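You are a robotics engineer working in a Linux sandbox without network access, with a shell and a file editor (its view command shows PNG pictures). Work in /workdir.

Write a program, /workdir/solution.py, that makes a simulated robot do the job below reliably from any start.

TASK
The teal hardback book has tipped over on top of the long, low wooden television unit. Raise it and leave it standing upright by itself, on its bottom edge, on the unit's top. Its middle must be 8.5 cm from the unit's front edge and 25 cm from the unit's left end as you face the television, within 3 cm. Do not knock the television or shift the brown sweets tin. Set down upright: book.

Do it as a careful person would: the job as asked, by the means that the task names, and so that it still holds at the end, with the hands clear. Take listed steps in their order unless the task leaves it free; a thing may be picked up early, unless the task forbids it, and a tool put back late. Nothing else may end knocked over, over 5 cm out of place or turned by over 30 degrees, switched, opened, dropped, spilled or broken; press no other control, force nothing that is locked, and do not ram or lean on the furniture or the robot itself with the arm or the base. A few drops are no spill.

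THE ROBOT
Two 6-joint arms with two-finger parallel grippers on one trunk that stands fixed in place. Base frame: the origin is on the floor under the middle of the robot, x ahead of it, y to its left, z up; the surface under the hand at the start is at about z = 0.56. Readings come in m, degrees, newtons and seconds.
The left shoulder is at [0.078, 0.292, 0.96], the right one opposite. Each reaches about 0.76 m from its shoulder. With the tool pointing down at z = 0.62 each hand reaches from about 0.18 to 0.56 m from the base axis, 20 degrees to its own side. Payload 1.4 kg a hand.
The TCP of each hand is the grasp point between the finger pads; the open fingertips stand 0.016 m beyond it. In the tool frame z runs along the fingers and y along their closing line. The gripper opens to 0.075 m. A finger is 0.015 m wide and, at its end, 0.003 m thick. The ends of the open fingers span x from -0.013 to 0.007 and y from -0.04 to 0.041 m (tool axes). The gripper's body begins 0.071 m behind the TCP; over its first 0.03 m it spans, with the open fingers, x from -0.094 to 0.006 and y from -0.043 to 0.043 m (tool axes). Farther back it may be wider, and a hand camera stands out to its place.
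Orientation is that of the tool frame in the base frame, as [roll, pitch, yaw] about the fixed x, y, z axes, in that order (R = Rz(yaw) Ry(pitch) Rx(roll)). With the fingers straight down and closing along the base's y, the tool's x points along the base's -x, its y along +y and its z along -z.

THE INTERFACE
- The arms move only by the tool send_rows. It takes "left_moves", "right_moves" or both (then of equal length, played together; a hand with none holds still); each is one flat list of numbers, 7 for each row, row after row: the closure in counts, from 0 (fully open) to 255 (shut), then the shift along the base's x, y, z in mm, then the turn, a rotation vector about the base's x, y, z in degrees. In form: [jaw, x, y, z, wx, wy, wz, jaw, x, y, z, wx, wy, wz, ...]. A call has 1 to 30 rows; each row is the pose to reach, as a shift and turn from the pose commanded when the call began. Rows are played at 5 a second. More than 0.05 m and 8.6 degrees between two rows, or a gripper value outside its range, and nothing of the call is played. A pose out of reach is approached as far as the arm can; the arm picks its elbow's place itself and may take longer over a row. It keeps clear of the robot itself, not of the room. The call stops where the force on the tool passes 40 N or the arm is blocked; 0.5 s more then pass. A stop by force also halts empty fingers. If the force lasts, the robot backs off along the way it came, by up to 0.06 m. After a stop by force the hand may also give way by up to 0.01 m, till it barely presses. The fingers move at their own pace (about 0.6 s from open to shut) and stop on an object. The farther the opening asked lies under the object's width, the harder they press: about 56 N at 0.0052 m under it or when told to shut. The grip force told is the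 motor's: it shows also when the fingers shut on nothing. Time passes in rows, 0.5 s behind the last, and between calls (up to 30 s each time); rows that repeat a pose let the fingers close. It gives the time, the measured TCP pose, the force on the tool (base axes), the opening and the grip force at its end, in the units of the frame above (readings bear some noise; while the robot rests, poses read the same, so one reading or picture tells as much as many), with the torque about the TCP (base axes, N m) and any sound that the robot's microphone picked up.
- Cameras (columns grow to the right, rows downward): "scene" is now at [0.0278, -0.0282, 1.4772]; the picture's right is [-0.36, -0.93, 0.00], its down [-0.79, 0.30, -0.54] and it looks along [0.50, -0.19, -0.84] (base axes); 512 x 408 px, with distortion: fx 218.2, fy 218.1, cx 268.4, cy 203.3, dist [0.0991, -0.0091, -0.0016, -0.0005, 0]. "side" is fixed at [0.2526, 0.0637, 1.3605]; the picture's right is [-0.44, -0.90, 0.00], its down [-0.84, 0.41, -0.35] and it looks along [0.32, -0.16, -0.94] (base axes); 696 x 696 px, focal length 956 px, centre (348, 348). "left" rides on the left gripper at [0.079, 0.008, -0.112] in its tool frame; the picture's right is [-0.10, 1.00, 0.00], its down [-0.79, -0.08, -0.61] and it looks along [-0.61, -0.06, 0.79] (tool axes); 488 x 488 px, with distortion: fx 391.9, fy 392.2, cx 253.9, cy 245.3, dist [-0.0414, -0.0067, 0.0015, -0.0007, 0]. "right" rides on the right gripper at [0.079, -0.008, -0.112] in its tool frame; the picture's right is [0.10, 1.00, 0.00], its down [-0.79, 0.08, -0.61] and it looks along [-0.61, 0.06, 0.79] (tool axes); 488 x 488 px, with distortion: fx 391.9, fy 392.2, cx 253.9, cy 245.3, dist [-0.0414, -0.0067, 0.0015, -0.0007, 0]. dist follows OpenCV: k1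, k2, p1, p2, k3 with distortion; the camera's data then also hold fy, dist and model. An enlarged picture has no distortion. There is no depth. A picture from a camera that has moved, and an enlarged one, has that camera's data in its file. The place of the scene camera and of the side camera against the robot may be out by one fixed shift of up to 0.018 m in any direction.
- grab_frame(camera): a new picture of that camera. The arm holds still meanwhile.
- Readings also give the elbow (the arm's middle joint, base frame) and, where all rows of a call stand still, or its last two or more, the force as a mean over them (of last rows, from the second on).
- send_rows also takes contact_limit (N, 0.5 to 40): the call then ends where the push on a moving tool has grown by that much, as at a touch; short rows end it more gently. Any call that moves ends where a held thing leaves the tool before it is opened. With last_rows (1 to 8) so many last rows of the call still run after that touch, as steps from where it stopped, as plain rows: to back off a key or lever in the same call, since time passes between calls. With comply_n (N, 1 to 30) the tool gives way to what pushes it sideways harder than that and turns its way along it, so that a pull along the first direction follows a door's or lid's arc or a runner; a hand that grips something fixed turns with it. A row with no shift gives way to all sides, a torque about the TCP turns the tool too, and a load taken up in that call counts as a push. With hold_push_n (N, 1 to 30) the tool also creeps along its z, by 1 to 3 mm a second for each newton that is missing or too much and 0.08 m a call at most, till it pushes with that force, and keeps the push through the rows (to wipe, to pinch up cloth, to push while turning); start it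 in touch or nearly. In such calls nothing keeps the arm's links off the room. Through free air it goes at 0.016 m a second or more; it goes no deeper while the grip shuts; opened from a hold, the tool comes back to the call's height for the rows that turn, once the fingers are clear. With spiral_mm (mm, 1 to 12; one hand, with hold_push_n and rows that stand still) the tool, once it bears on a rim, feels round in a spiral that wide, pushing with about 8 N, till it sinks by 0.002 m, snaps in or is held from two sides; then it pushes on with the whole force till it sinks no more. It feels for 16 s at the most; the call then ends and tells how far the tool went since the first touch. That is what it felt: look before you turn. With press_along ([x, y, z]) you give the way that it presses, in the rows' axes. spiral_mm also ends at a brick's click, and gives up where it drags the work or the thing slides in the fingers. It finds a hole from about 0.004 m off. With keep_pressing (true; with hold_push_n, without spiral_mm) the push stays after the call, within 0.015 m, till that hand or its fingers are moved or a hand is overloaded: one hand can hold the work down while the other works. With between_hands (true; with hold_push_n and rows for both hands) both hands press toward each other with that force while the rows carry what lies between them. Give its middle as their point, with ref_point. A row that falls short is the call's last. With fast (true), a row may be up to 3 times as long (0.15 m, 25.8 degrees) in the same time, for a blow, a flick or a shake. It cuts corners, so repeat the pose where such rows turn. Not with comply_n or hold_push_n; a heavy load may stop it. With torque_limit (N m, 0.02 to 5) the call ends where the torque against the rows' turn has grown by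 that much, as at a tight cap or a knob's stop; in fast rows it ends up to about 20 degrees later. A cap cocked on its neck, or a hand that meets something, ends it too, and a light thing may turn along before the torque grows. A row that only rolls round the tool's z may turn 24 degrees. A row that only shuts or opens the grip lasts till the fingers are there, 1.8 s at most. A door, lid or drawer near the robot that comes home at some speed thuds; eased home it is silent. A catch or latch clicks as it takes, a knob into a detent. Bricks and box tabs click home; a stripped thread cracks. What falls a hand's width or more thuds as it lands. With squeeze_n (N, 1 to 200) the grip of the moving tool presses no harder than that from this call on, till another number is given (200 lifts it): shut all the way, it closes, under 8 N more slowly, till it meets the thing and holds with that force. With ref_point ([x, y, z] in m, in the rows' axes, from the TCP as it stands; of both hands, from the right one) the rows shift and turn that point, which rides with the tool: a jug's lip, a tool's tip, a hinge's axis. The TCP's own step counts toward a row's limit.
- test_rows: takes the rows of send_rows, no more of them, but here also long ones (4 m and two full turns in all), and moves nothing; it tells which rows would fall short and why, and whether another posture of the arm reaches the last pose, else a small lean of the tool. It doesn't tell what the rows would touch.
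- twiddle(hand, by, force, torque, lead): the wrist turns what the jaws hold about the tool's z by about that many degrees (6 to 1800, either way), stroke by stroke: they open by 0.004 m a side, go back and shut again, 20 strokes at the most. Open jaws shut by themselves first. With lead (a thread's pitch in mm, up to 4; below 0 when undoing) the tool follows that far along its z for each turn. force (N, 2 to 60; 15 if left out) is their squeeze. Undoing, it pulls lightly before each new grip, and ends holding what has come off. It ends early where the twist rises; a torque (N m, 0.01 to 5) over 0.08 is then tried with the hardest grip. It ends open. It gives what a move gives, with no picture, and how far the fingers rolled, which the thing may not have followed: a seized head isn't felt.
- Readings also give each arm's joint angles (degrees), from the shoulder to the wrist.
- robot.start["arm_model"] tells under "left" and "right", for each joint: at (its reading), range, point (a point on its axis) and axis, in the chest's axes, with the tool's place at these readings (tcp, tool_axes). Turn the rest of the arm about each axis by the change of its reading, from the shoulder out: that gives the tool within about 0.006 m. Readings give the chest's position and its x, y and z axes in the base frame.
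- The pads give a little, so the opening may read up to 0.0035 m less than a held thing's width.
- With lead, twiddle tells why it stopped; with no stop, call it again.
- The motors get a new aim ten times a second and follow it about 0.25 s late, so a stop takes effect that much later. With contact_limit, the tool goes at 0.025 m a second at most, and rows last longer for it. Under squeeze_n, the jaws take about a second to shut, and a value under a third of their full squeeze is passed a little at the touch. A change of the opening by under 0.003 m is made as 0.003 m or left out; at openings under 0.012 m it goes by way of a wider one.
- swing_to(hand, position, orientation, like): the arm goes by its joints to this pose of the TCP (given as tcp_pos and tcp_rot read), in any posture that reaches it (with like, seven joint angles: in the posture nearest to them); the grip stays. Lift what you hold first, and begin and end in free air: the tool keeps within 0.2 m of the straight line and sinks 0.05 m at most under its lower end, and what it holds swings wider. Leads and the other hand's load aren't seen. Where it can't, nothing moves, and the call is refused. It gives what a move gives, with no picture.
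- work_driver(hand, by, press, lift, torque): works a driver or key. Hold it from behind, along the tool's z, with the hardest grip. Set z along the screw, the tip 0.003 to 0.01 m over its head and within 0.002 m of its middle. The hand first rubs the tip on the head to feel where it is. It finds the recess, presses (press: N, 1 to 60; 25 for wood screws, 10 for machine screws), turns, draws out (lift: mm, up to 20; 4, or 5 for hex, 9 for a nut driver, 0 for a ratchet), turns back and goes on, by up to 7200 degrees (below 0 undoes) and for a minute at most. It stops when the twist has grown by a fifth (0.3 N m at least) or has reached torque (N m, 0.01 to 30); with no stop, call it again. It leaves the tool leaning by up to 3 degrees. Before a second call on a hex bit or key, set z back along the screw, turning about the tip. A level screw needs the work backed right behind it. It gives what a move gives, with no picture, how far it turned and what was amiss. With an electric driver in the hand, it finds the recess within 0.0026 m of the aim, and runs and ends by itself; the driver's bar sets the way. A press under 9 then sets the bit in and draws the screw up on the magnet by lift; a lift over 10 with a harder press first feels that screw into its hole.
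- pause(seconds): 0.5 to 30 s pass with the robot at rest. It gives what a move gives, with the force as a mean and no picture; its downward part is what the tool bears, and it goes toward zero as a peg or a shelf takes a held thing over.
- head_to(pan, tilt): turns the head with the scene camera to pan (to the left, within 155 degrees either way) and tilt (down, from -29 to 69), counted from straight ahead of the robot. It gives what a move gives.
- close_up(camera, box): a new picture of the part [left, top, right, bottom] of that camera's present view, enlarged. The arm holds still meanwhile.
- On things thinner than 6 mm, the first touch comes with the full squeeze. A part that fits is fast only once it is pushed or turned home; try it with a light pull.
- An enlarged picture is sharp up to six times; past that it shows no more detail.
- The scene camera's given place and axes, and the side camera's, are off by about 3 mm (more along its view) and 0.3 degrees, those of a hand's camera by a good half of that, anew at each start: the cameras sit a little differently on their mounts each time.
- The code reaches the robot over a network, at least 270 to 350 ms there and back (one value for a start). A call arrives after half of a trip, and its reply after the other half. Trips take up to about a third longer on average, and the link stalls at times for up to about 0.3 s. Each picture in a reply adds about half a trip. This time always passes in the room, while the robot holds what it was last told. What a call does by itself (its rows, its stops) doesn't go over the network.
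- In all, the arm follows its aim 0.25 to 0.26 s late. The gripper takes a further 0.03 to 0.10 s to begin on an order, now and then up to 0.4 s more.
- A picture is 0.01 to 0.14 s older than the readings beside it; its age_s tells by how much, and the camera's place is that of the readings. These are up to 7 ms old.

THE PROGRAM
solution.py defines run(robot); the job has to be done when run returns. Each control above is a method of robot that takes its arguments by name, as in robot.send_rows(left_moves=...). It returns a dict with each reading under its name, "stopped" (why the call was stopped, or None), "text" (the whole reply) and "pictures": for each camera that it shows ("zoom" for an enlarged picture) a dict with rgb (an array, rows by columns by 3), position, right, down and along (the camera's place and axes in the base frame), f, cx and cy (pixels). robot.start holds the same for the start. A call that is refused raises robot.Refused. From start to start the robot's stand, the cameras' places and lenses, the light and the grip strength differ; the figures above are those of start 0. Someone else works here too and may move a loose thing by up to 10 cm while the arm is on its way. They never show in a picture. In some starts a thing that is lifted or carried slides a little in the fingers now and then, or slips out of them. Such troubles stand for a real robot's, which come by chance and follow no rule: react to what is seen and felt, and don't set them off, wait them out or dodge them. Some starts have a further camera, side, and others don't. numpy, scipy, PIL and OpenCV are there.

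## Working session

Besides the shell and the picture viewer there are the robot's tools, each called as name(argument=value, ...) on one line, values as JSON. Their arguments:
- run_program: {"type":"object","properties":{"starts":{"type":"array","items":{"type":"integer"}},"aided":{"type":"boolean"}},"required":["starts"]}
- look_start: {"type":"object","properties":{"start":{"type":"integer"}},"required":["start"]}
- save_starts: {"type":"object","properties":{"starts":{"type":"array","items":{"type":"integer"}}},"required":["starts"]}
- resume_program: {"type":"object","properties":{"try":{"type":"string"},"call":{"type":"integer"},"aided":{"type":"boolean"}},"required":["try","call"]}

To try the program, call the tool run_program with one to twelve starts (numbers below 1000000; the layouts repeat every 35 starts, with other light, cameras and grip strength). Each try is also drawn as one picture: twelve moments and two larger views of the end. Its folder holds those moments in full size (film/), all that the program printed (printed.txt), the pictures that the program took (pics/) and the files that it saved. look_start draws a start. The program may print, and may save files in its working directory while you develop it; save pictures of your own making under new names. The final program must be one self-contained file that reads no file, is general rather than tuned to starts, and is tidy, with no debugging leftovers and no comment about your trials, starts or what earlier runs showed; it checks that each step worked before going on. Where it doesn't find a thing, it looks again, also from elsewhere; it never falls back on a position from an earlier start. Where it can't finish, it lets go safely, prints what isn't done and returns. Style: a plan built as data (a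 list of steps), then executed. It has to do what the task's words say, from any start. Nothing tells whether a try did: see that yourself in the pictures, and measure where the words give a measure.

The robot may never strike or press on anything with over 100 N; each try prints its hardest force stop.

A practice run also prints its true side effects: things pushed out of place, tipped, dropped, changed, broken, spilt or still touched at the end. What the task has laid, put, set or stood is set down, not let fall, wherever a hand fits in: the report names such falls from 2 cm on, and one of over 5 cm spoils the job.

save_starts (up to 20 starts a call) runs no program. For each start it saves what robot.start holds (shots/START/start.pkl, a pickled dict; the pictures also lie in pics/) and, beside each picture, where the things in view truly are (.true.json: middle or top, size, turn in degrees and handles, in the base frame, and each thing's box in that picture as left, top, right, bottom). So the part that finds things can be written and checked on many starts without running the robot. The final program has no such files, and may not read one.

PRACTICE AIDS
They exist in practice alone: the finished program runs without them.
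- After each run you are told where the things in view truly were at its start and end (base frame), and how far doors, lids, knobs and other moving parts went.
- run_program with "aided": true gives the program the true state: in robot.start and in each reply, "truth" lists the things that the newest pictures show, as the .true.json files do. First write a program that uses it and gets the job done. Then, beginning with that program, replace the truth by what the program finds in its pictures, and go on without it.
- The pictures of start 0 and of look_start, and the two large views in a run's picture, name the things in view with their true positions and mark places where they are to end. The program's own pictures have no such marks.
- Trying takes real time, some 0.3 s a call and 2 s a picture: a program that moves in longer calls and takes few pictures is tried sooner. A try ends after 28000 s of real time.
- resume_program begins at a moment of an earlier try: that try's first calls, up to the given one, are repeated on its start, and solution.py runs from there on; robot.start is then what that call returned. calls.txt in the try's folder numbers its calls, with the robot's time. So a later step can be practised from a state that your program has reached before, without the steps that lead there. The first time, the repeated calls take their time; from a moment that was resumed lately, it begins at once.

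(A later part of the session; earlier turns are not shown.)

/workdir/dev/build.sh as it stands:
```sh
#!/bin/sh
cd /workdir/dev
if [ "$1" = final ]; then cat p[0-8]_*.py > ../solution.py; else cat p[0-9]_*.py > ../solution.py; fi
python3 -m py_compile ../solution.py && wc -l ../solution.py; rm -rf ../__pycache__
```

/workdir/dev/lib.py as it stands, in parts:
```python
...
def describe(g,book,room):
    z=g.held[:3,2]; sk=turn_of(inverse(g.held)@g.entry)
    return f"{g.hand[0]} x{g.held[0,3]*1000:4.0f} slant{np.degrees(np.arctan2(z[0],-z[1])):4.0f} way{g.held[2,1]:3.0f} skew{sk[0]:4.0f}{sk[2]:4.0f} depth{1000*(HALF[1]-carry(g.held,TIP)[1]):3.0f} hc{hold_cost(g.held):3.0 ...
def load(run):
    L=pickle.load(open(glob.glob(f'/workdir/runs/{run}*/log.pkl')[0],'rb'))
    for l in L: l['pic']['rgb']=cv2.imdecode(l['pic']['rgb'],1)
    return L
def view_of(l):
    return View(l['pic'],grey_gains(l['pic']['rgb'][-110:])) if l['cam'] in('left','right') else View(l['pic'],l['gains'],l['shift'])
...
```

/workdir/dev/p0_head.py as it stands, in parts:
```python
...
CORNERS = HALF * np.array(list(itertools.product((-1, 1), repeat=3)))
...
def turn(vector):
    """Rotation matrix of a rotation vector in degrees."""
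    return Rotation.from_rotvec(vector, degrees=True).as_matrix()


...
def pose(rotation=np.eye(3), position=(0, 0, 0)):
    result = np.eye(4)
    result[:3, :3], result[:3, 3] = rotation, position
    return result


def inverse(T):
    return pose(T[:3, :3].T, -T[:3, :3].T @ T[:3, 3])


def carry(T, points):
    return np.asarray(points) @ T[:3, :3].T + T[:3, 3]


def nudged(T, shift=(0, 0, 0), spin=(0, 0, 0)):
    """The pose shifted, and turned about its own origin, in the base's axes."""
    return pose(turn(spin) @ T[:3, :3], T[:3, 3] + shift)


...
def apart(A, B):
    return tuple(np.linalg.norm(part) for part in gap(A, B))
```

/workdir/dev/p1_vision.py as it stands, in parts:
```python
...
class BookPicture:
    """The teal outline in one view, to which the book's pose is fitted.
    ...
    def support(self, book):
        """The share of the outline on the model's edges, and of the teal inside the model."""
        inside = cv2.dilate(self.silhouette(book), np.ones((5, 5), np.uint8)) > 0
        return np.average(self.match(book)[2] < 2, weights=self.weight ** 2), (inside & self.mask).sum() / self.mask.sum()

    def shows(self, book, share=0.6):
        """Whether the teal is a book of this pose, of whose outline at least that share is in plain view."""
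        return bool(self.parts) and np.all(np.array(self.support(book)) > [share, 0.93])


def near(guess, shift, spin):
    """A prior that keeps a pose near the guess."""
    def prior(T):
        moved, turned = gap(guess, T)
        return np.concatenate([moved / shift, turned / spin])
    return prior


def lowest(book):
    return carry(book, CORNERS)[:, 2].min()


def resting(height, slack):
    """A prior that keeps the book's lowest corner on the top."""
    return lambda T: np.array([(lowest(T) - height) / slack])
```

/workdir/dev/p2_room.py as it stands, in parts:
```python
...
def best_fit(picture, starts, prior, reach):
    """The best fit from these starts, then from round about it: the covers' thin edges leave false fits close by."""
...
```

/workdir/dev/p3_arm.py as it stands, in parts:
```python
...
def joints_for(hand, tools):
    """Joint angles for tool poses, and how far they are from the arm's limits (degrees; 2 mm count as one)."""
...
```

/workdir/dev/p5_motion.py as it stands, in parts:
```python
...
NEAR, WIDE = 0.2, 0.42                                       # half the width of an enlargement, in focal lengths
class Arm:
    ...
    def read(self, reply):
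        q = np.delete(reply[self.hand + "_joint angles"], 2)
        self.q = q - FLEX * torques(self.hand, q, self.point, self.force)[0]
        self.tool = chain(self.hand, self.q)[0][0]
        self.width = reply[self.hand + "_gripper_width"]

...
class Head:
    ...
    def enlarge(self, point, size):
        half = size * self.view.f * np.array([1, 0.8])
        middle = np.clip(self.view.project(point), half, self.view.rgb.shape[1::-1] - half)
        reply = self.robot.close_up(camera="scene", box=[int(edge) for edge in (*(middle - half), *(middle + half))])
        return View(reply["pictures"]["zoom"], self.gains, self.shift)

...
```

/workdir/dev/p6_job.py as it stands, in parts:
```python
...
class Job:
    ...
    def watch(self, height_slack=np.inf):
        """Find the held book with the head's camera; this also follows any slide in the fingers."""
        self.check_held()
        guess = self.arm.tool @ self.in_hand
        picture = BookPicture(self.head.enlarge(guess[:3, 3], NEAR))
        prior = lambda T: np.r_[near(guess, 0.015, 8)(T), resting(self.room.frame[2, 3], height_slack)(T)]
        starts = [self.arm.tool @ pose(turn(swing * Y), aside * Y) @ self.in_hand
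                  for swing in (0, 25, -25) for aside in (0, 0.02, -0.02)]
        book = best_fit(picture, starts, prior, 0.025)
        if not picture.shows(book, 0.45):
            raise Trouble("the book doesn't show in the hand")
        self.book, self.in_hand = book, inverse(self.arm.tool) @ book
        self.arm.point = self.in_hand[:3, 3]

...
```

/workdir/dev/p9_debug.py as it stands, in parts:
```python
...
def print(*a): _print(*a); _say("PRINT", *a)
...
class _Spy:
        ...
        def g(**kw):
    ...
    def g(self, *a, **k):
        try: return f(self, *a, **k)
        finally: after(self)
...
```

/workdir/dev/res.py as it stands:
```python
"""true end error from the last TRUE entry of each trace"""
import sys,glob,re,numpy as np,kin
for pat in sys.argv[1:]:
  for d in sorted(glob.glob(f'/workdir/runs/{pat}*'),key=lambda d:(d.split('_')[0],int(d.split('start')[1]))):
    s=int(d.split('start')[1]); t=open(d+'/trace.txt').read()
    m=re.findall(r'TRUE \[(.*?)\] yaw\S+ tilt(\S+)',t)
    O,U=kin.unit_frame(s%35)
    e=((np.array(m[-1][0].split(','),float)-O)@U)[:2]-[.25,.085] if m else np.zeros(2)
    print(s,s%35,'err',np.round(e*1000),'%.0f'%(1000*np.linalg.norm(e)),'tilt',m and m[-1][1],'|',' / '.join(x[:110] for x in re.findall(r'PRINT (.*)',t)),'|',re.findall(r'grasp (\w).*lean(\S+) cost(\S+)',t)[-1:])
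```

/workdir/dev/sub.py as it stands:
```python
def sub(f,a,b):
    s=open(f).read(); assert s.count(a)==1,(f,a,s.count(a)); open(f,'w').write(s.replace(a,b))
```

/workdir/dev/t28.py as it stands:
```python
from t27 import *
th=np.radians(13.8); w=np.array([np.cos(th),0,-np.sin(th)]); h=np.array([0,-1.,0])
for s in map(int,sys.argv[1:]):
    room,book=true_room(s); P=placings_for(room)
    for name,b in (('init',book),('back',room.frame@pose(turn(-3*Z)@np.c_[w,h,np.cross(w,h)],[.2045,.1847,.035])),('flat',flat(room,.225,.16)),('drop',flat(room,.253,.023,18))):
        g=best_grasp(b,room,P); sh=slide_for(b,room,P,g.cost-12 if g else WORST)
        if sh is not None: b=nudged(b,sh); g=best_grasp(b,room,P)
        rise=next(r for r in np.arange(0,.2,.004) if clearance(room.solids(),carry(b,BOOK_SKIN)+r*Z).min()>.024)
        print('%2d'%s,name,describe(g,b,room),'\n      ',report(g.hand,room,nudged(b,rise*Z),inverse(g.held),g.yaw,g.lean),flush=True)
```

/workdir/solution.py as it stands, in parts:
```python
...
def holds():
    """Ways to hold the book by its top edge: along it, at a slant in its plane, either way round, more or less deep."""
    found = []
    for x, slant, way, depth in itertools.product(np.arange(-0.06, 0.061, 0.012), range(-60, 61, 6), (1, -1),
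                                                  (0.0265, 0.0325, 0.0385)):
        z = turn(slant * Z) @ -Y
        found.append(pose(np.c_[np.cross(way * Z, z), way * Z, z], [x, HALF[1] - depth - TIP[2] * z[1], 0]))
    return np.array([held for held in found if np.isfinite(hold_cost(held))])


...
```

```bash
cd /workdir/dev; python3 - <<'E'
from sub import sub
sub('t28.py','''        rise=next''','''        d=describe(g,b,room); corners=carry(b,CORNERS); pivot=CORNERS[np.argmin(corners[:,2]-.1*np.linalg.norm(corners-(b@g.entry)[:3,3],axis=1))]
        sq=b@g.entry@inverse(g.held); sq=nudged(sq,carry(b,pivot)-carry(sq,pivot)); b=nudged(sq,max(room.frame[2,3]-lowest(sq),0)*Z)
        rise=next''')
sub('t28.py',"name,describe(g,b,room),","name,d,'m%.0f'%joints_for(g.hand,nudged(b,rise*Z)@g.held)[1],")
E
(python3 t28.py 28 5 12 21 > /tmp/a.txt & python3 t28.py 32 0 3 24 > /tmp/b.txt; wait); cat /tmp/a.txt /tmp/b.txt
```

```text
28 init l x -60 slant  30 way -1 skew   0 -20 depth 32 hc  8 room  9 pick  9 yaw  90 lean  0 place 13 cost 31.2 m12 
       sw[ 4. 17. 24. 27. 28. 26. 26. 27. 30.] max 30 len 269 dq 178 step  7 y  76..161 high 74 top 25 tin 39 tv 61 lim 12 2.2s
28 back l x -48 slant  18 way  1 skew -15  -5 depth 27 hc  6 room  8 pick 15 yaw  40 lean 16 place  9 cost 38.1 m33 
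       sw[ 5.  1.  5.  8. 11. 15. 22. 25. 27.] max 27 len 154 dq 109 step  4 y  64..123 high 55 top 35 tin 41 tv 65 lim  6 2.6s
28 flat l x -48 slant  36 way -1 skew  10 -10 depth 31 hc  4 room 10 pick 10 yaw  80 lean  0 place 15 cost 15.6 m16 
       sw[ 7. 16. 24. 27. 27. 27. 26. 26. 23.] max 27 len 180 dq 170 step  6 y  58.. 98 high 62 top 25 tin 40 tv 34 lim 16 2.3s
28 drop l x -24 slant  60 way -1 skew  10 -15 depth 31 hc  1 room 14 pick 12 yaw  60 lean  0 place 24 cost  9.1 m15 
       sw[ 3.  9. 14. 17. 18. 18. 17. 15. 12.] max 18 len 142 dq 119 step  5 y  34.. 95 high 64 top 25 tin 40 tv 59 lim 15 3.0s
 5 init l x -48 slant  18 way  1 skew -10  -0 depth 27 hc  6 room 10 pick 13 yaw  40 lean 12 place  7 cost 25.9 m30 
       sw[15.  7.  1.  7. 10. 13. 19. 25. 27.] max 27 len 201 dq 121 step  4 y  71..148 high 58 top 33 tin 41 tv 65 lim  7 2.4s
 5 back l x -48 slant  18 way  1 skew -10  -5 depth 27 hc  6 room  7 pick 15 yaw  40 lean 12 place  7 cost 32.7 m27 
       sw[ 6.  0.  6.  9. 11. 15. 22. 26. 27.] max 27 len 166 dq 129 step  4 y  71..124 high 57 top 37 tin 41 tv 64 lim  7 2.2s
 5 flat l x -12 slant  42 way -1 skew   5 -10 depth 25 hc  4 room 10 pick  8 yaw  80 lean  0 place 15 cost 17.9 m12 
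       sw[ 5. 16. 24. 27. 27. 24. 19. 12.  7.] max 28 len 147 dq 163 step  5 y  56..104 high 62 top 25 tin 40 tv 57 lim 12 2.3s
 5 drop l x -24 slant  60 way -1 skew  10 -15 depth 31 hc  1 room 14 pick 10 yaw  50 lean  0 place 15 cost  9.4 m14 
       sw[ 3.  9. 14. 18. 19. 19. 17. 15. 12.] max 19 len 151 dq 128 step  5 y  34.. 95 high 64 top 25 tin 40 tv 59 lim 14 2.7s
12 init l x -48 slant   6 way  1 skew -15   0 depth 33 hc  5 room 10 pick 11 yaw  40 lean 20 place 10 cost 33.5 m31 
       sw[11.  4.  2.  7.  9. 12. 17. 23. 25.] max 25 len 205 dq 113 step  4 y  56..149 high 56 top 32 tin 41 tv 66 lim  9 2.0s
12 back l x -48 slant  12 way  1 skew -15  -5 depth 27 hc  8 room  7 pick 12 yaw  40 lean 20 place 12 cost 39.8 m30 
       sw[ 4.  1.  6.  8. 10. 14. 20. 25. 27.] max 27 len 167 dq 111 step  4 y  56..125 high 55 top 39 tin 41 tv 66 lim 11 1.8s
12 flat l x -36 slant  36 way -1 skew   5 -10 depth 25 hc  6 room 11 pick  9 yaw  90 lean  0 place 15 cost 18.5 m14 
       sw[ 8. 17. 26. 28. 27. 27. 26. 23. 20.] max 28 len 174 dq 188 step  7 y  55..101 high 61 top 25 tin 40 tv 36 lim 14 2.4s
12 drop l x  -0 slant  60 way -1 skew   5  -5 depth 31 hc  2 room 13 pick  6 yaw  60 lean  0 place 14 cost  9.5 m10 
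       sw[ 1.  5. 10. 12. 13. 12. 10.  7.  4.] max 13 len 169 dq 143 step  6 y  26.. 97 high 65 top 25 tin 40 tv 57 lim  8 2.3s
21 init l x -48 slant   6 way  1 skew -10  -0 depth 33 hc  5 room  9 pick 12 yaw  40 lean 16 place 10 cost 24.8 m27 
       sw[13.  4.  4.  9. 10. 12. 17. 23. 25.] max 25 len 215 dq 129 step  4 y  64..150 high 59 top 35 tin 41 tv 64 lim 11 2.1s
21 back l x -48 slant  18 way  1 skew -15  -0 depth 27 hc  6 room  6 pick 13 yaw  40 lean 16 place 13 cost 31.9 m33 
       sw[10.  3.  3.  7. 10. 15. 21. 25. 27.] max 27 len 147 dq 106 step  4 y  64..121 high 56 top 29 tin 41 tv 65 lim 15 2.2s
21 flat l x -24 slant  36 way -1 skew   5 -10 depth 31 hc  1 room  9 pick  8 yaw  90 lean  0 place 18 cost 15.3 m11 
       sw[ 6. 15. 24. 27. 28. 26. 22. 17. 12.] max 28 len 159 dq 180 step  7 y  55.. 99 high 60 top 25 tin 40 tv 36 lim 11 0.9s
21 drop l x -36 slant  54 way -1 skew   5 -10 depth 37 hc  2 room 15 pick  7 yaw  60 lean  0 place 24 cost 10.9 m10 
       sw[ 4. 12. 19. 23. 25. 25. 23. 20. 16.] max 26 len 155 dq 136 step  6 y  27.. 96 high 64 top 25 tin 40 tv 59 lim  9 1.2s
32 init l x -48 slant   6 way  1 skew -15   0 depth 33 hc  5 room 10 pick 14 yaw  40 lean 20 place 13 cost 30.5 m34 
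       sw[11.  4.  2.  6.  9. 12. 17. 23. 25.] max 25 len 203 dq 113 step  4 y  56..149 high 57 top 33 tin 41 tv 65 lim 10 2.3s
32 back l x -48 slant  12 way  1 skew -15  -5 depth 27 hc  8 room  7 pick 15 yaw  40 lean 16 place  8 cost 37.2 m32 
       sw[ 4.  2.  7.  9. 11. 15. 21. 26. 28.] max 28 len 161 dq 116 step  4 y  64..125 high 55 top 39 tin 41 tv 66 lim 12 2.4s
32 flat l x -24 slant  36 way -1 skew   5  -5 depth 31 hc  1 room  9 pick  8 yaw  90 lean  0 place 14 cost 17.1 m11 
       sw[ 2. 12. 22. 27. 28. 26. 22. 17. 12.] max 28 len 171 dq 186 step  7 y  54.. 99 high 62 top 25 tin 40 tv 35 lim 11 2.2s
32 drop l x -36 slant  54 way -1 skew   5 -10 depth 31 hc  2 room 18 pick  8 yaw  60 lean  0 place 20 cost  9.7 m9 
       sw[ 4. 13. 20. 24. 26. 26. 24. 21. 17.] max 27 len 155 dq 140 step  6 y  27.. 97 high 64 top 25 tin 40 tv 59 lim  9 2.9s
 0 init l x -48 slant  24 way  1 skew  -5  -0 depth 27 hc  6 room 10 pick 17 yaw  40 lean  4 place 15 cost 10.6 m24 
       sw[16.  6.  3.  9. 12. 14. 18. 25. 27.] max 27 len 208 dq 134 step  5 y  87..149 high 59 top 38 tin 40 tv 65 lim 15 2.4s
 0 back l x -48 slant  24 way  1 skew -10  -5 depth 27 hc  6 room  7 pick 20 yaw  40 lean  4 place 15 cost 18.7 m25 
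       sw[ 7.  0.  6.  9. 12. 17. 24. 26. 27.] max 27 len 160 dq 132 step  5 y  87..122 high 57 top 35 tin 41 tv 64 lim 15 2.2s
 0 flat l x -24 slant  24 way  1 skew -10  -0 depth 27 hc  3 room 11 pick 12 yaw  40 lean  4 place 12 cost 10.4 m22 
       sw[ 1.  0. 14. 24. 27. 27. 26. 21. 15.] max 27 len 176 dq 153 step  6 y  56.. 95 high 65 top 25 tin 40 tv 57 lim 12 2.1s
 0 drop l x -24 slant  48 way  1 skew -10   0 depth 28 hc  2 room 16 pick 12 yaw  40 lean  0 place 12 cost  5.4 m15 
       sw[ 3.  2.  1.  9. 15. 18. 18. 16. 13.] max 18 len 206 dq 155 step  6 y  27.. 97 high 64 top 25 tin 40 tv 56 lim 14 2.3s
 3 init r x -60 slant -18 way  1 skew -20  10 depth 38 hc  8 room  9 pick 11 yaw  10 lean  0 place 56 cost 22.2 m12 
       sw[ 7.  1.  8. 12. 15. 18. 22. 27. 29.] max 29 len 182 dq 117 step  4 y  95..144 high 57 top 28 tin 40 tv 64 lim 12 1.5s
 3 back r x -48 slant   0 way  1 skew -30   0 depth 32 hc  5 room  6 pick 24 yaw  10 lean  0 place 48 cost 37.1 m27 
       sw[ 1.  5.  9. 13. 15. 17. 24. 26. 27.] max 27 len 185 dq  88 step  3 y  95..208 high 56 top 25 tin 40 tv 65 lim 27 1.8s
 3 flat r x -12 slant -36 way  1 skew -15  -0 depth 31 hc  2 room  9 pick 13 yaw  10 lean  0 place 28 cost 11.8 m13 
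       sw[ 8. 17. 19. 20. 20. 18. 15. 10.  5.] max 20 len 117 dq 145 step  5 y  56.. 95 high 58 top 25 tin 40 tv 58 lim 13 1.7s
 3 drop r x -24 slant -30 way  1 skew -15   5 depth 38 hc  1 room 14 pick 13 yaw  60 lean  0 place 40 cost  9.1 m13 
       sw[ 5. 18. 24. 26. 27. 26. 22. 17. 10.] max 27 len 153 dq 166 step  5 y  30.. 95 high 60 top 25 tin 41 tv 60 lim 13 1.7s
24 init l x -48 slant  54 way  1 skew  -5  -0 depth 34 hc  4 room 11 pick 16 yaw  20 lean  0 place 33 cost  6.1 m21 
       sw[15.  9.  2.  3.  8. 12. 17. 23. 23.] max 24 len 194 dq 126 step  5 y  93..134 high 57 top 33 tin 40 tv 64 lim 21 1.9s
24 back l x -60 slant  36 way  1 skew -15   5 depth 34 hc 13 room  8 pick 21 yaw  10 lean  0 place 32 cost 25.3 m23 
       sw[19.  9.  0.  8. 14. 18. 21. 24. 33.] max 33 len 192 dq 109 step  5 y  95..191 high 57 top 25 tin 40 tv 62 lim 23 1.8s
24 flat l x -24 slant  12 way  1 skew -10   0 depth 33 hc  2 room 11 pick 10 yaw   0 lean  0 place 44 cost  6.1 m6 
       sw[ 1.  4.  0.  3. 11. 16. 19. 18. 14.] max 19 len 166 dq 192 step  8 y  56..109 high 55 top 25 tin 40 tv 51 lim  6 1.6s
24 drop l x -24 slant  42 way  1 skew -10  -0 depth 28 hc  1 room 16 pick 10 yaw  10 lean  0 place 33 cost  4.7 m9 
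       sw[ 2.  7.  5.  3.  1.  9. 13. 15. 13.] max 15 len 205 dq 148 step  6 y  27..105 high 51 top 25 tin 41 tv 62 lim  9 2.3s
```

```bash
cd /workdir/dev; python3 - <<'E'
from sub import sub
sub('p6_job.py','''        guess = self.arm.tool @ self.in_hand
        picture = BookPicture(self.head.enlarge(guess[:3, 3], NEAR))
        prior = lambda T: np.r_[near(guess, 0.015, 8)(T), resting(self.room.frame[2, 3], height_slack)(T)]
        starts = [self.arm.tool @ pose(turn(swing * Y), aside * Y) @ self.in_hand
''','''        tool, held = self.arm.tool, inverse(self.in_hand)
        picture = BookPicture(self.head.enlarge(carry(tool, self.in_hand[:3, 3]), NEAR))
        slid = near(np.eye(4), 0.015, np.array([8, 20, 8]))      # a swivel between the pads is the likeliest
        prior = lambda T: np.r_[slid(inverse(tool) @ T @ held), resting(self.room.frame[2, 3], height_slack)(T)]
        starts = [tool @ pose(turn(swing * Y), aside * Y) @ self.in_hand
''')
E
cat > t30.py <<'E'
from lib import *
import re
np.set_printoptions(precision=1)
for pat in sys.argv[1:]:
  for d in sorted(glob.glob('/workdir/runs/%s*'%pat)):
    name=d.split('/')[-1]; L=load(name); T=open(d+'/trace.txt').read()
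    ns=set(map(int,re.findall(r'#(\d+) watch',T))); prev=None; out=[]
    for l in L:
        if l['n'] not in ns or l['cam']!='zoom': 
            prev=None; continue
        if prev is not None and 'fit' in l:
            in_hand=inverse(prev['tool'])@prev['fit']; tool,held=l['tool'],inverse(in_hand)
            pic=BookPicture(view_of(l)); slid=near(np.eye(4),.015,np.array([8,20,8]))
            b=best_fit(pic,[tool@pose(turn(s*Y),a*Y)@in_hand for s in (0,25,-25) for a in (0,.02,-.02)],lambda T:slid(inverse(tool)@T@held),.025)
            a=apart(b,l['fit']); out.append('%d:%.0f/%.1f s%.2f>%.2f'%(l['n'],a[0]*1000,a[1],pic.support(l['fit'])[0],pic.support(b)[0])+('' if pic.shows(b,.45) else ' NO'))
        prev=l if 'fit' in l else None
    print(name,' | '.join(out),flush=True)
E
(python3 t30.py 032 > /tmp/a.txt & python3 t30.py 031 > /tmp/b.txt; wait); cat /tmp/a.txt /tmp/b.txt
```

```text
032_start175 
032_start180 27:0/0.0 s0.98>0.98 | 30:0/0.0 s0.89>0.89 | 33:0/0.0 s0.86>0.86 | 35:0/0.0 s0.90>0.90 | 37:0/0.0 s0.90>0.90 | 40:13/0.8 s0.85>0.90 | 45:6/0.4 s0.85>0.87
032_start198 27:0/0.0 s0.96>0.96 | 31:0/0.1 s0.83>0.83 | 34:0/0.0 s0.86>0.86 | 36:0/0.0 s0.86>0.86 | 39:3/0.2 s0.82>0.82
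032_start203 26:0/0.0 s0.97>0.97 | 29:47/31.5 s0.08>0.82 | 90:0/0.0 s0.95>0.95 | 93:56/36.9 s0.07>0.90 | 127:0/0.0 s0.86>0.86 | 130:0/0.0 s0.88>0.88 | 132:0/0.0 s0.90>0.90 | 134:0/0.0 s0.90>0.90 | 136:0/0.0 s0.92>0.92 | 139:2/0.1 s0.88>0.88
032_start215 27:0/0.0 s0.97>0.97 | 30:0/0.0 s0.90>0.90 | 32:0/0.0 s0.83>0.83 | 34:0/0.0 s0.83>0.83 | 36:0/0.0 s0.85>0.85 | 39:4/0.3 s0.83>0.82
032_start238 27:0/0.0 s0.97>0.97 | 56:0/0.0 s0.96>0.96 | 59:0/0.0 s0.87>0.87 | 61:0/0.0 s0.90>0.90 | 63:0/0.0 s0.90>0.90 | 65:0/0.0 s0.90>0.90 | 68:3/0.2 s0.89>0.89
031_start143 28:0/0.0 s0.88>0.88 | 31:0/0.0 s0.97>0.97 | 33:0/0.0 s0.97>0.97 | 36:2/0.1 s0.96>0.96
031_start145 27:0/0.0 s0.98>0.98 | 30:0/0.0 s0.69>0.69 | 32:0/0.0 s0.73>0.73 | 35:3/0.1 s0.74>0.74
031_start152 27:0/0.0 s0.93>0.93 | 30:0/0.0 s0.76>0.76 | 32:0/0.0 s0.59>0.59 | 34:0/0.0 s0.63>0.63 | 37:1/0.0 s0.75>0.75 | 70:0/0.0 s0.89>0.89 | 72:0/0.0 s0.85>0.85 | 74:0/0.0 s0.87>0.87 | 76:0/0.0 s0.87>0.87 | 78:0/0.0 s0.86>0.86 | 82:4/0.2 s0.85>0.86 | 87:5/0.3 s0.86>0.86
031_start157 28:0/0.0 s0.84>0.84 | 31:0/0.0 s0.94>0.94 | 33:0/0.0 s0.95>0.95 | 36:1/0.1 s0.95>0.95
031_start160 27:0/0.0 s0.82>0.82 | 30:1/0.0 s0.97>0.97 | 32:0/0.0 s0.96>0.96 | 35:1/0.1 s0.97>0.97
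031_start161 26:0/0.0 s0.96>0.96 | 28:0/0.0 s0.95>0.95 | 31:0/0.0 s0.94>0.94 | 33:0/0.0 s0.94>0.94 | 36:9/0.3 s0.85>0.91 | 41:7/0.2 s0.86>0.89
031_start163 30:0/0.0 s0.95>0.95 | 33:0/0.0 s0.97>0.97 | 35:0/0.0 s0.94>0.94 | 38:5/0.2 s0.92>0.94 | 43:5/0.2 s0.95>0.95
031_start168 28:0/0.0 s0.97>0.97 | 31:1/0.0 s0.65>0.65 | 33:0/0.0 s0.68>0.68 | 36:0/0.0 s0.74>0.74 | 74:0/0.0 s0.92>0.92 | 76:0/0.0 s0.92>0.92 | 79:5/0.3 s0.91>0.91 | 84:3/0.2 s0.91>0.91
031_start169 27:0/0.0 s0.98>0.97 | 30:0/0.0 s0.94>0.94 | 32:0/0.0 s0.92>0.92 | 34:0/0.0 s0.94>0.94 | 37:11/0.3 s0.73>0.75 | 42:6/0.2 s0.69>0.72
031_start170 31:0/0.0 s0.90>0.90 | 34:0/0.0 s0.94>0.94 | 36:0/0.0 s0.95>0.95 | 39:3/0.2 s0.95>0.95
031_start172 27:0/0.0 s0.97>0.97 | 30:0/0.0 s0.82>0.82 | 32:0/0.0 s0.94>0.94 | 34:0/0.0 s0.94>0.94 | 37:4/0.1 s0.77>0.77
031_start173 28:0/0.0 s0.96>0.96 | 30:0/0.0 s0.95>0.96 | 33:0/0.0 s0.93>0.93 | 35:0/0.0 s0.92>0.92 | 37:0/0.0 s0.93>0.93 | 40:3/0.1 s0.72>0.71
```

```bash
cd /workdir/dev; ./build.sh
```

```text
1522 ../solution.py
```

run_program(starts=[203,238,273,308,175,180,198,215], aided=true)

```text
start 203: the program ran to its end; ended at 274 s after 98 calls; force stops 0; side effects: none; picture: runs/033_start203/film.png
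truly, at the start (base frame, m): book middle [0.627, -0.08, 0.6], turned 39.0 degrees; television middle [0.247, -0.54, 0.8], turned -140.0 degrees; television cord middle [0.568, -0.467, 0.592]; television plug middle [0.722, -0.407, 0.78], turned -140.0 degrees
truly, at the end (base frame, m): book middle [0.551, -0.121, 0.678], turned -151.0 degrees
truly, parts that move: toy cupboard left door turns from 0 (shut) to 100 (open) degrees: 0 at the start, 0 to 0 on the way, 0 at the end; toy cupboard right door turns from 0 (shut) to 100 (open) degrees: 0 at the start, 0 to 0 on the way, 0 at the end
Could not look at the book from close by: the book is no longer where it was.
The book stands upright, 0.1 cm from its place.

start 238: the program ran to its end; ended at 133 s after 48 calls; force stops 0; side effects: none; picture: runs/033_start238/film.png
truly, at the start (base frame, m): book middle [0.627, -0.08, 0.6], turned 39.0 degrees; television middle [0.247, -0.54, 0.8], turned -140.0 degrees; television cord middle [0.568, -0.467, 0.592]; television plug middle [0.722, -0.407, 0.78], turned -140.0 degrees; sweets tin middle [0.721, -0.061, 0.577], turned 130.0 degrees
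truly, at the end (base frame, m): book middle [0.54, -0.115, 0.677], turned 170.0 degrees; television rack top top [0.627, -0.057, 0.56], turned -140.0 degrees
truly, parts that move: toy cupboard left door turns from 0 (shut) to 100 (open) degrees: 0 at the start, 0 to 0 on the way, 0 at the end; toy cupboard right door turns from 0 (shut) to 100 (open) degrees: 0 at the start, 0 to 0 on the way, 0 at the end
The book stands upright, 1.2 cm from its place.

start 273: the program ran to its end; ended at 145 s after 53 calls; force stops 0; side effects: none; picture: runs/033_start273/film.png
truly, at the start (base frame, m): book middle [0.627, -0.08, 0.6], turned 39.0 degrees; television middle [0.247, -0.54, 0.8], turned -140.0 degrees; television cord middle [0.568, -0.467, 0.592]; television plug middle [0.722, -0.407, 0.78], turned -140.0 degrees
truly, at the end (base frame, m): book middle [0.546, -0.117, 0.677], turned 170.0 degrees; television rack top top [0.627, -0.057, 0.56], turned -140.0 degrees
truly, parts that move: toy cupboard left door turns from 0 (shut) to 100 (open) degrees: 0 at the start, 0 to 0 on the way, 0 at the end; toy cupboard right door turns from 0 (shut) to 100 (open) degrees: 0 at the start, 0 to 0 on the way, 0 at the end
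The book stands upright, 0.6 cm from its place.

start 308: the program ran to its end; ended at 331 s after 122 calls; force stops 0; side effects: none; picture: runs/033_start308/film.png
truly, at the start (base frame, m): book middle [0.627, -0.08, 0.6], turned 39.0 degrees; television middle [0.247, -0.54, 0.8], turned -140.0 degrees; television plug middle [0.722, -0.407, 0.78], turned -140.0 degrees
truly, at the end (base frame, m): book middle [0.55, -0.121, 0.677], turned -151.0 degrees
truly, parts that move: toy cupboard left door turns from 0 (shut) to 100 (open) degrees: 0 at the start, 0 to 0 on the way, 0 at the end; toy cupboard right door turns from 0 (shut) to 100 (open) degrees: 0 at the start, 0 to 0 on the way, 0 at the end
Could not look at the book from close by: the book is no longer where it was.
The book stands upright, 0.1 cm from its place.

start 175: the program ran to its end; ended at 255 s after 91 calls; force stops 0; side effects: none; picture: runs/033_start175/film.png
truly, at the start (base frame, m): book middle [0.597, -0.013, 0.6], turned 39.0 degrees; television middle [0.217, -0.473, 0.8], turned -140.0 degrees; television cord middle [0.537, -0.401, 0.592]; television plug middle [0.691, -0.341, 0.78], turned -140.0 degrees; sweets tin middle [0.69, 0.006, 0.577], turned 130.0 degrees
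truly, at the end (base frame, m): book middle [0.521, -0.052, 0.677], turned 170.0 degrees
truly, parts that move: toy cupboard left door turns from 0 (shut) to 100 (open) degrees: 0 at the start, 0 to 0 on the way, 0 at the end; toy cupboard right door turns from 0 (shut) to 100 (open) degrees: 0 at the start, 0 to 0 on the way, 0 at the end
Could not look at the book from close by: the book is no longer where it was.
The book stands upright, 0.2 cm from its place.

start 180: the program ran to its end; ended at 135 s after 50 calls; force stops 0; side effects: none; picture: runs/033_start180/film.png
truly, at the start (base frame, m): book middle [0.643, -0.033, 0.6], turned 43.0 degrees; television middle [0.289, -0.513, 0.8], turned -137.0 degrees; sweets tin middle [0.735, -0.008, 0.577], turned 133.0 degrees
truly, at the end (base frame, m): book middle [0.562, -0.078, 0.677], turned 173.0 degrees; television rack top top [0.641, -0.01, 0.56], turned -137.0 degrees
truly, parts that move: toy cupboard left door turns from 0 (shut) to 100 (open) degrees: 0 at the start, 0 to 0 on the way, 0 at the end; toy cupboard right door turns from 0 (shut) to 100 (open) degrees: 0 at the start, 0 to 0 on the way, 0 at the end
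The book stands upright, 0.7 cm from its place.

start 198: the program ran to its end; ended at 139 s after 51 calls; force stops 0; side effects: none; picture: runs/033_start198/film.png
truly, at the start (base frame, m): book middle [0.65, -0.022, 0.6], turned 39.0 degrees; television middle [0.266, -0.479, 0.8], turned -141.0 degrees; television cord middle [0.587, -0.41, 0.592]; television plug middle [0.742, -0.351, 0.78], turned -141.0 degrees; sweets tin middle [0.744, -0.004, 0.577], turned 129.0 degrees; toy cupboard right door middle [0.411, -0.062, 0.332], turned to 0.0 degrees (shut 0.0, open 100.0)
truly, at the end (base frame, m): book middle [0.574, -0.065, 0.677], turned 169.0 degrees
truly, parts that move: toy cupboard right door turns from 0 (shut) to 100 (open) degrees: 0 at the start, 0 to 0 on the way, 0 at the end; toy cupboard left door turns from 0 (shut) to 100 (open) degrees: 0 at the start, 0 to 0 on the way, 0 at the end
The book stands upright, 0.3 cm from its place.

start 215: the program ran to its end; ended at 143 s after 53 calls; force stops 0; side effects: none; picture: runs/033_start215/film.png
truly, at the start (base frame, m): book middle [0.643, -0.033, 0.6], turned 43.0 degrees; television middle [0.289, -0.513, 0.8], turned -137.0 degrees; television cord middle [0.605, -0.423, 0.592]; television plug middle [0.755, -0.355, 0.78], turned -137.0 degrees; sweets tin middle [0.735, -0.008, 0.577], turned 133.0 degrees
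truly, at the end (base frame, m): book middle [0.554, -0.075, 0.677], turned 173.0 degrees; television rack top top [0.641, -0.01, 0.56], turned -137.0 degrees
truly, parts that move: toy cupboard left door turns from 0 (shut) to 100 (open) degrees: 0 at the start, 0 to 0 on the way, 0 at the end; toy cupboard right door turns from 0 (shut) to 100 (open) degrees: 0 at the start, 0 to 0 on the way, 0 at the end
The book stands upright, 1.5 cm from its place.
```

```bash
cd /workdir/dev; python3 res.py 033; for s in 203 238 308 175; do echo == $s; grep -E "grasp|watch|!!|PRINT" ../runs/033_start$s/trace.txt | sed -E 's/TRUE.*held/held/' | cut -c1-190; done
```

```text
175 0 err [-3. -2.] 3 tilt 0 | Could not look at the book from close by: the book is no longer where it was. / The book stands upright, 0.2 cm from its place. | [('l', '4', '9.3')]
180 5 err [ 4. -7.] 8 tilt 0 | The book stands upright, 0.7 cm from its place. | [('l', '16', '27.6')]
198 23 err [0. 1.] 1 tilt 0 | The book stands upright, 0.3 cm from its place. | [('l', '16', '25.3')]
203 28 err [-1. -1.] 1 tilt 0 | Could not look at the book from close by: the book is no longer where it was. / The book stands upright, 0.1 cm from its place. | [('l', '0', '21.3')]
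215 5 err [  8. -15.] 16 tilt 0 | The book stands upright, 1.5 cm from its place. | [('l', '16', '30.3')]
238 28 err [  3. -12.] 13 tilt 0 | The book stands upright, 1.2 cm from its place. | [('l', '16', '28.8')]
273 28 err [ 0. -7.] 7 tilt 0 | The book stands upright, 0.6 cm from its place. | [('l', '12', '27.4')]
308 28 err [-0. -1.] 1 tilt 0 | Could not look at the book from close by: the book is no longer where it was. / The book stands upright, 0.1 cm from its place. | [('l', '0', '23.7')]
== 203
   grasp left at[-48.  105.6   0. ] slant24 way1 skew[-15.   0.   5.] depth27 yaw40 lean12 cost27.1
PRINT Could not look at the book from close by: the book is no longer where it was.
   grasp left at[-24.  103.9   0. ] slant36 way-1 skew[ 5.  0. -5.] depth25 yaw80 lean4 cost21.3
   #70 watch c[245.   61.4  32.2] up[ -0.3   6.7 -83.3] yaw-4 low2.2 sup[0.92, 1.0] held [-23.8 106.6   3.3] [-1.9 -2.   4.6]
   #73 watch c[242.2  63.5  54.6] up[  0.1   7.5 -82.5] yaw-3 low23.3 sup[0.91, 1.0] held [-22.2 109.    8.3] [-1.9 -2.3  4.3]
   grasp left at[-24.  103.9   0. ] slant36 way-1 skew[ 5.  0. -5.] depth25 yaw80 lean0 cost21.3
   #76 watch c[251.2  93.  157.9] up[-1.2 87.  -2.7] yaw81 low38.2 sup[0.89, 1.0] held [-26.1  93.5   2. ] [ 1.3 -2.8  3.5]
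   #78 watch c[256.2  95.2 145.8] up[-0.1 89.9 -0.1] yaw80 low28.2 sup[0.82, 1.0] held [-25.7  92.4  -2.4] [ 1.  -3.2  3.5]
   #80 watch c[250.9  93.7 144. ] up[-0.1 89.9  0. ] yaw80 low26.4 sup[0.82, 1.0] held [-26.   92.2  -3. ] [ 1.1 -3.1  3.5]
   #83 watch c[250.2  96.7 117.9] up[-0.6 89.4  0.3] yaw80 low-0.4 sup[0.8, 1.0] held [-20.1 103.3  -5.1] [ 0.9 -5.   4. ]
PRINT The book stands upright, 0.1 cm from its place.
== 238
   grasp left at[-48.  106.2   0. ] slant18 way1 skew[-10.  -0.   5.] depth27 yaw40 lean16 cost28.8
   #23 watch c[177.  117.1  64.4] up[-25.4   7.  -63.5] yaw-1 low1.4 sup[0.97, 1.0] held [-43.5 110.1   0.1] [0.5 1.7 4.6]
   #26 watch c[177.7 117.5  82.2] up[-25.6   9.3 -62.5] yaw-4 low14.5 sup[0.96, 1.0] held [-40.5 114.4   2.1] [ 1.1 -1.   4. ]
   grasp left at[-48.  106.2   0. ] slant18 way1 skew[-10.  -0.   5.] depth27 yaw40 lean16 cost28.8
   #29 watch c[267.4  63.9 141.4] up[ -4.3  73.1 -16.3] yaw40 low18.4 sup[0.95, 1.0] held [-44.2 111.4  11. ] [0.1 2.9 3.2]
   #31 watch c[278.3  60.  141.1] up[ -1.   74.1 -15.8] yaw40 low22.3 sup[0.95, 1.0] held [-45.1 108.2   8.4] [0.3 2.8 3. ]
   #34 watch c[275.3  60.5 117.2] up[ -0.   74.6 -15.4] yaw40 low-0.4 sup[0.93, 1.0] held [-41.  112.    1.6] [1.2 3.1 3.3]
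PRINT The book stands upright, 1.2 cm from its place.
== 308
   grasp left at[-48.  106.2   0. ] slant18 way1 skew[-15.  -0.   5.] depth27 yaw40 lean16 cost31.5
PRINT Could not look at the book from close by: the book is no longer where it was.
   grasp left at[-36.  103.9   0. ] slant36 way-1 skew[ 5.  0. -5.] depth25 yaw90 lean0 cost23.7
   #96 watch c[305.6  64.1  28.4] up[ -0.3   7.3 -82.7] yaw-8 low-2.8 sup[0.95, 1.0] held [-34.9 107.2  -1.5] [-1.4 -3.7  4.7]
   #99 watch c[300.4  70.4  55.8] up[ -0.    7.3 -82.7] yaw-7 low24.9 sup[0.92, 1.0] held [-31.8 110.3  -0.9] [-1.1 -3.8  4.5]
   grasp left at[-36.  103.9   0. ] slant36 way-1 skew[ 5.  0. -5.] depth25 yaw80 lean0 cost23.7
   #102 watch c[245.4  97.7 159.5] up[-0.7 87.8 -2.1] yaw81 low40.6 sup[0.84, 1.0] held [-39.   93.5   2.7] [ 1.7 -3.9  3.8]
   #104 watch c[251.1  96.2 146.2] up[-0.2 89.6 -0.3] yaw80 low28.3 sup[0.83, 1.0] held [-39.5  92.4  -1. ] [ 1.6 -3.8  3.8]
   #107 watch c[249.3  94.7 117.5] up[-0.4 89.5  0.2] yaw80 low-0.7 sup[0.81, 1.0] held [-31.6 101.3  -4.1] [ 1.2 -5.3  4.3]
PRINT The book stands upright, 0.1 cm from its place.
== 175
   grasp left at[-48.  100.2   0. ] slant18 way1 skew[-10.  -0.  -0.] depth33 yaw40 lean8 cost12.5
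PRINT Could not look at the book from close by: the book is no longer where it was.
   grasp left at[-36.  105.6   0. ] slant24 way1 skew[-10.   0.  -0.] depth27 yaw40 lean4 cost9.3
   #66 watch c[234.   52.7  38.6] up[ -4.2   9.1 -80. ] yaw-3 low-1.5 sup[0.9, 1.0] held [-31.6 109.3   0.1] [0.1 1.  2.5]
   #69 watch c[229.1  55.8  81. ] up[ -5.    9.1 -79.6] yaw-2 low39.8 sup[0.85, 1.0] held [-28.9 111.2   1.5] [0.  1.  2.3]
   grasp left at[-36.  105.6   0. ] slant24 way1 skew[-10.   0.  -0.] depth27 yaw40 lean4 cost9.3
   #72 watch c[249.8  85.  150.3] up[-4.9 83.4 -4.3] yaw41 low25.6 sup[0.91, 1.0] held [-32.8 104.3   4.9] [-0.7  6.   2.5]
   #74 watch c[254.6  87.9 141. ] up[-1.5 85.5 -4.3] yaw39 low20.6 sup[0.95, 1.0] held [-34.9 104.9   5.7] [-0.5  6.1  2.2]
   #77 watch c[253.1  88.  117.2] up[ 0.2 86.3 -3.7] yaw40 low-1.3 sup[0.94, 1.0] held [-31.3 111.4   0.7] [0.4 6.1 3. ]
PRINT The book stands upright, 0.2 cm from its place.
```

View /workdir/runs/033_start203/film.png

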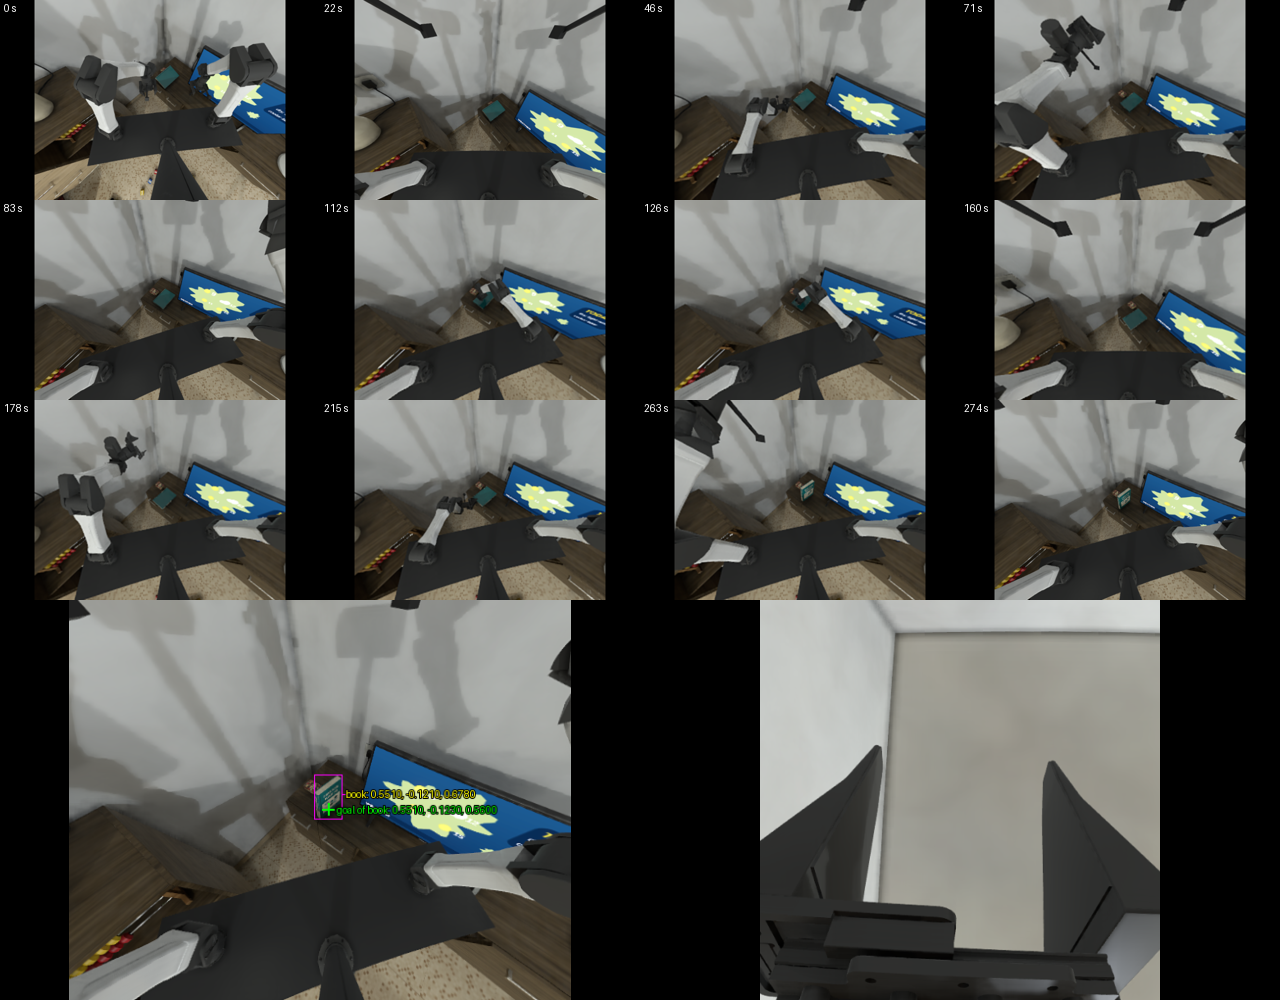

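```bash
cd /workdir/dev; ./build.sh; sed -i 's/range(-60, 61, 6), (1, -1),/range(-60, 61, 6), (-1,),/' ../solution.py; grep -n "range(-60, 61, 6)" ../solution.py
```

```text
1522 ../solution.py
733:    for x, slant, way, depth in itertools.product(np.arange(-0.06, 0.061, 0.012), range(-60, 61, 6), (-1,),
```

run_program(starts=[238,273,180,198,215,175], aided=true)

```text
start 238: the program ran to its end; ended at 154 s after 58 calls; force stops 0; side effects: none; picture: runs/034_start238/film.png
truly, at the start (base frame, m): book middle [0.627, -0.08, 0.6], turned 39.0 degrees; television middle [0.247, -0.54, 0.8], turned -140.0 degrees; television cord middle [0.568, -0.467, 0.592]; television plug middle [0.722, -0.407, 0.78], turned -140.0 degrees; sweets tin middle [0.721, -0.061, 0.577], turned 130.0 degrees
truly, at the end (base frame, m): book middle [0.55, -0.117, 0.677], turned -170.0 degrees; television rack top top [0.627, -0.057, 0.56], turned -140.0 degrees
truly, parts that move: toy cupboard left door turns from 0 (shut) to 100 (open) degrees: 0 at the start, 0 to 0 on the way, 0 at the end; toy cupboard right door turns from 0 (shut) to 100 (open) degrees: 0 at the start, 0 to 0 on the way, 0 at the end
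The book stands upright, 0.2 cm from its place.

start 273: the program ran to its end; ended at 141 s after 53 calls; force stops 0; side effects: none; picture: runs/034_start273/film.png
truly, at the start (base frame, m): book middle [0.627, -0.08, 0.6], turned 39.0 degrees; television middle [0.247, -0.54, 0.8], turned -140.0 degrees; television cord middle [0.568, -0.467, 0.592]; television plug middle [0.722, -0.407, 0.78], turned -140.0 degrees
truly, at the end (base frame, m): book middle [0.551, -0.116, 0.677], turned -170.0 degrees; television rack top top [0.627, -0.057, 0.56], turned -140.0 degrees
truly, parts that move: toy cupboard left door turns from 0 (shut) to 100 (open) degrees: 0 at the start, 0 to 0 on the way, 0 at the end; toy cupboard right door turns from 0 (shut) to 100 (open) degrees: 0 at the start, 0 to 0 on the way, 0 at the end
The book stands upright, 0.2 cm from its place.

start 180: the program ran to its end; ended at 380 s after 147 calls; force stops 1, the hardest at 42 N; side effects: none; picture: runs/034_start180/film.png
truly, at the start (base frame, m): book middle [0.643, -0.033, 0.6], turned 43.0 degrees; television middle [0.289, -0.513, 0.8], turned -137.0 degrees; sweets tin middle [0.735, -0.008, 0.577], turned 133.0 degrees
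truly, at the end (base frame, m): book middle [0.565, -0.075, 0.677], turned -157.0 degrees
truly, parts that move: toy cupboard left door turns from 0 (shut) to 100 (open) degrees: 0 at the start, 0 to 0 on the way, 0 at the end; toy cupboard right door turns from 0 (shut) to 100 (open) degrees: 0 at the start, 0 to 0 on the way, 0 at the end
Could not bring the hand to the book: the hand's camera doesn't see the book where it should be.
Could not draw the book over the front edge: the right arm was stopped in row 10 (right hand): the force on the tool passed its limit at 42 N (the readings are from after the stop); the commanded pose is now the measured one.
Could not draw the book over the front edge: the right arm was stopped in row 15 (right hand): the arm was blocked (hand on something outside); the commanded pose is now the measured one.
The book stands upright, 0.4 cm from its place.

start 198: the program ran to its end; ended at 137 s after 52 calls; force stops 0; side effects: none; picture: runs/034_start198/film.png
truly, at the start (base frame, m): book middle [0.65, -0.022, 0.6], turned 39.0 degrees; television middle [0.266, -0.479, 0.8], turned -141.0 degrees; television cord middle [0.587, -0.41, 0.592]; television plug middle [0.742, -0.351, 0.78], turned -141.0 degrees; sweets tin middle [0.744, -0.004, 0.577], turned 129.0 degrees; toy cupboard right door middle [0.411, -0.062, 0.332], turned to 0.0 degrees (shut 0.0, open 100.0)
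truly, at the end (base frame, m): book middle [0.576, -0.064, 0.677], turned -171.0 degrees; television rack top top [0.65, 0.0, 0.56], turned -141.0 degrees
truly, parts that move: toy cupboard right door turns from 0 (shut) to 100 (open) degrees: 0 at the start, 0 to 0 on the way, 0 at the end; toy cupboard left door turns from 0 (shut) to 100 (open) degrees: 0 at the start, 0 to 0 on the way, 0 at the end
The book stands upright, 0.3 cm from its place.

start 215: the program ran to its end; ended at 152 s after 57 calls; force stops 0; side effects: none; picture: runs/034_start215/film.png
truly, at the start (base frame, m): book middle [0.643, -0.033, 0.6], turned 43.0 degrees; television middle [0.289, -0.513, 0.8], turned -137.0 degrees; television cord middle [0.605, -0.423, 0.592]; television plug middle [0.755, -0.355, 0.78], turned -137.0 degrees; sweets tin middle [0.735, -0.008, 0.577], turned 133.0 degrees
truly, at the end (base frame, m): book middle [0.57, -0.08, 0.677], turned -138.0 degrees; television rack top top [0.641, -0.01, 0.56], turned -137.0 degrees
truly, parts that move: toy cupboard left door turns from 0 (shut) to 100 (open) degrees: 0 at the start, 0 to 0 on the way, 0 at the end; toy cupboard right door turns from 0 (shut) to 100 (open) degrees: 0 at the start, 0 to 0 on the way, 0 at the end
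The book stands upright, 0.2 cm from its place.

start 175: the program ran to its end; ended at 271 s after 102 calls; force stops 0; side effects: none; picture: runs/034_start175/film.png
truly, at the start (base frame, m): book middle [0.597, -0.013, 0.6], turned 39.0 degrees; television middle [0.217, -0.473, 0.8], turned -140.0 degrees; television cord middle [0.537, -0.401, 0.592]; television plug middle [0.691, -0.341, 0.78], turned -140.0 degrees; sweets tin middle [0.69, 0.006, 0.577], turned 130.0 degrees
truly, at the end (base frame, m): book middle [0.515, -0.05, 0.677], turned -170.0 degrees
truly, parts that move: toy cupboard left door turns from 0 (shut) to 100 (open) degrees: 0 at the start, 0 to 0 on the way, 0 at the end; toy cupboard right door turns from 0 (shut) to 100 (open) degrees: 0 at the start, 0 to 0 on the way, 0 at the end
Could not look at the book from close by: the book is no longer where it was.
The book stands upright, 0.7 cm from its place.
```

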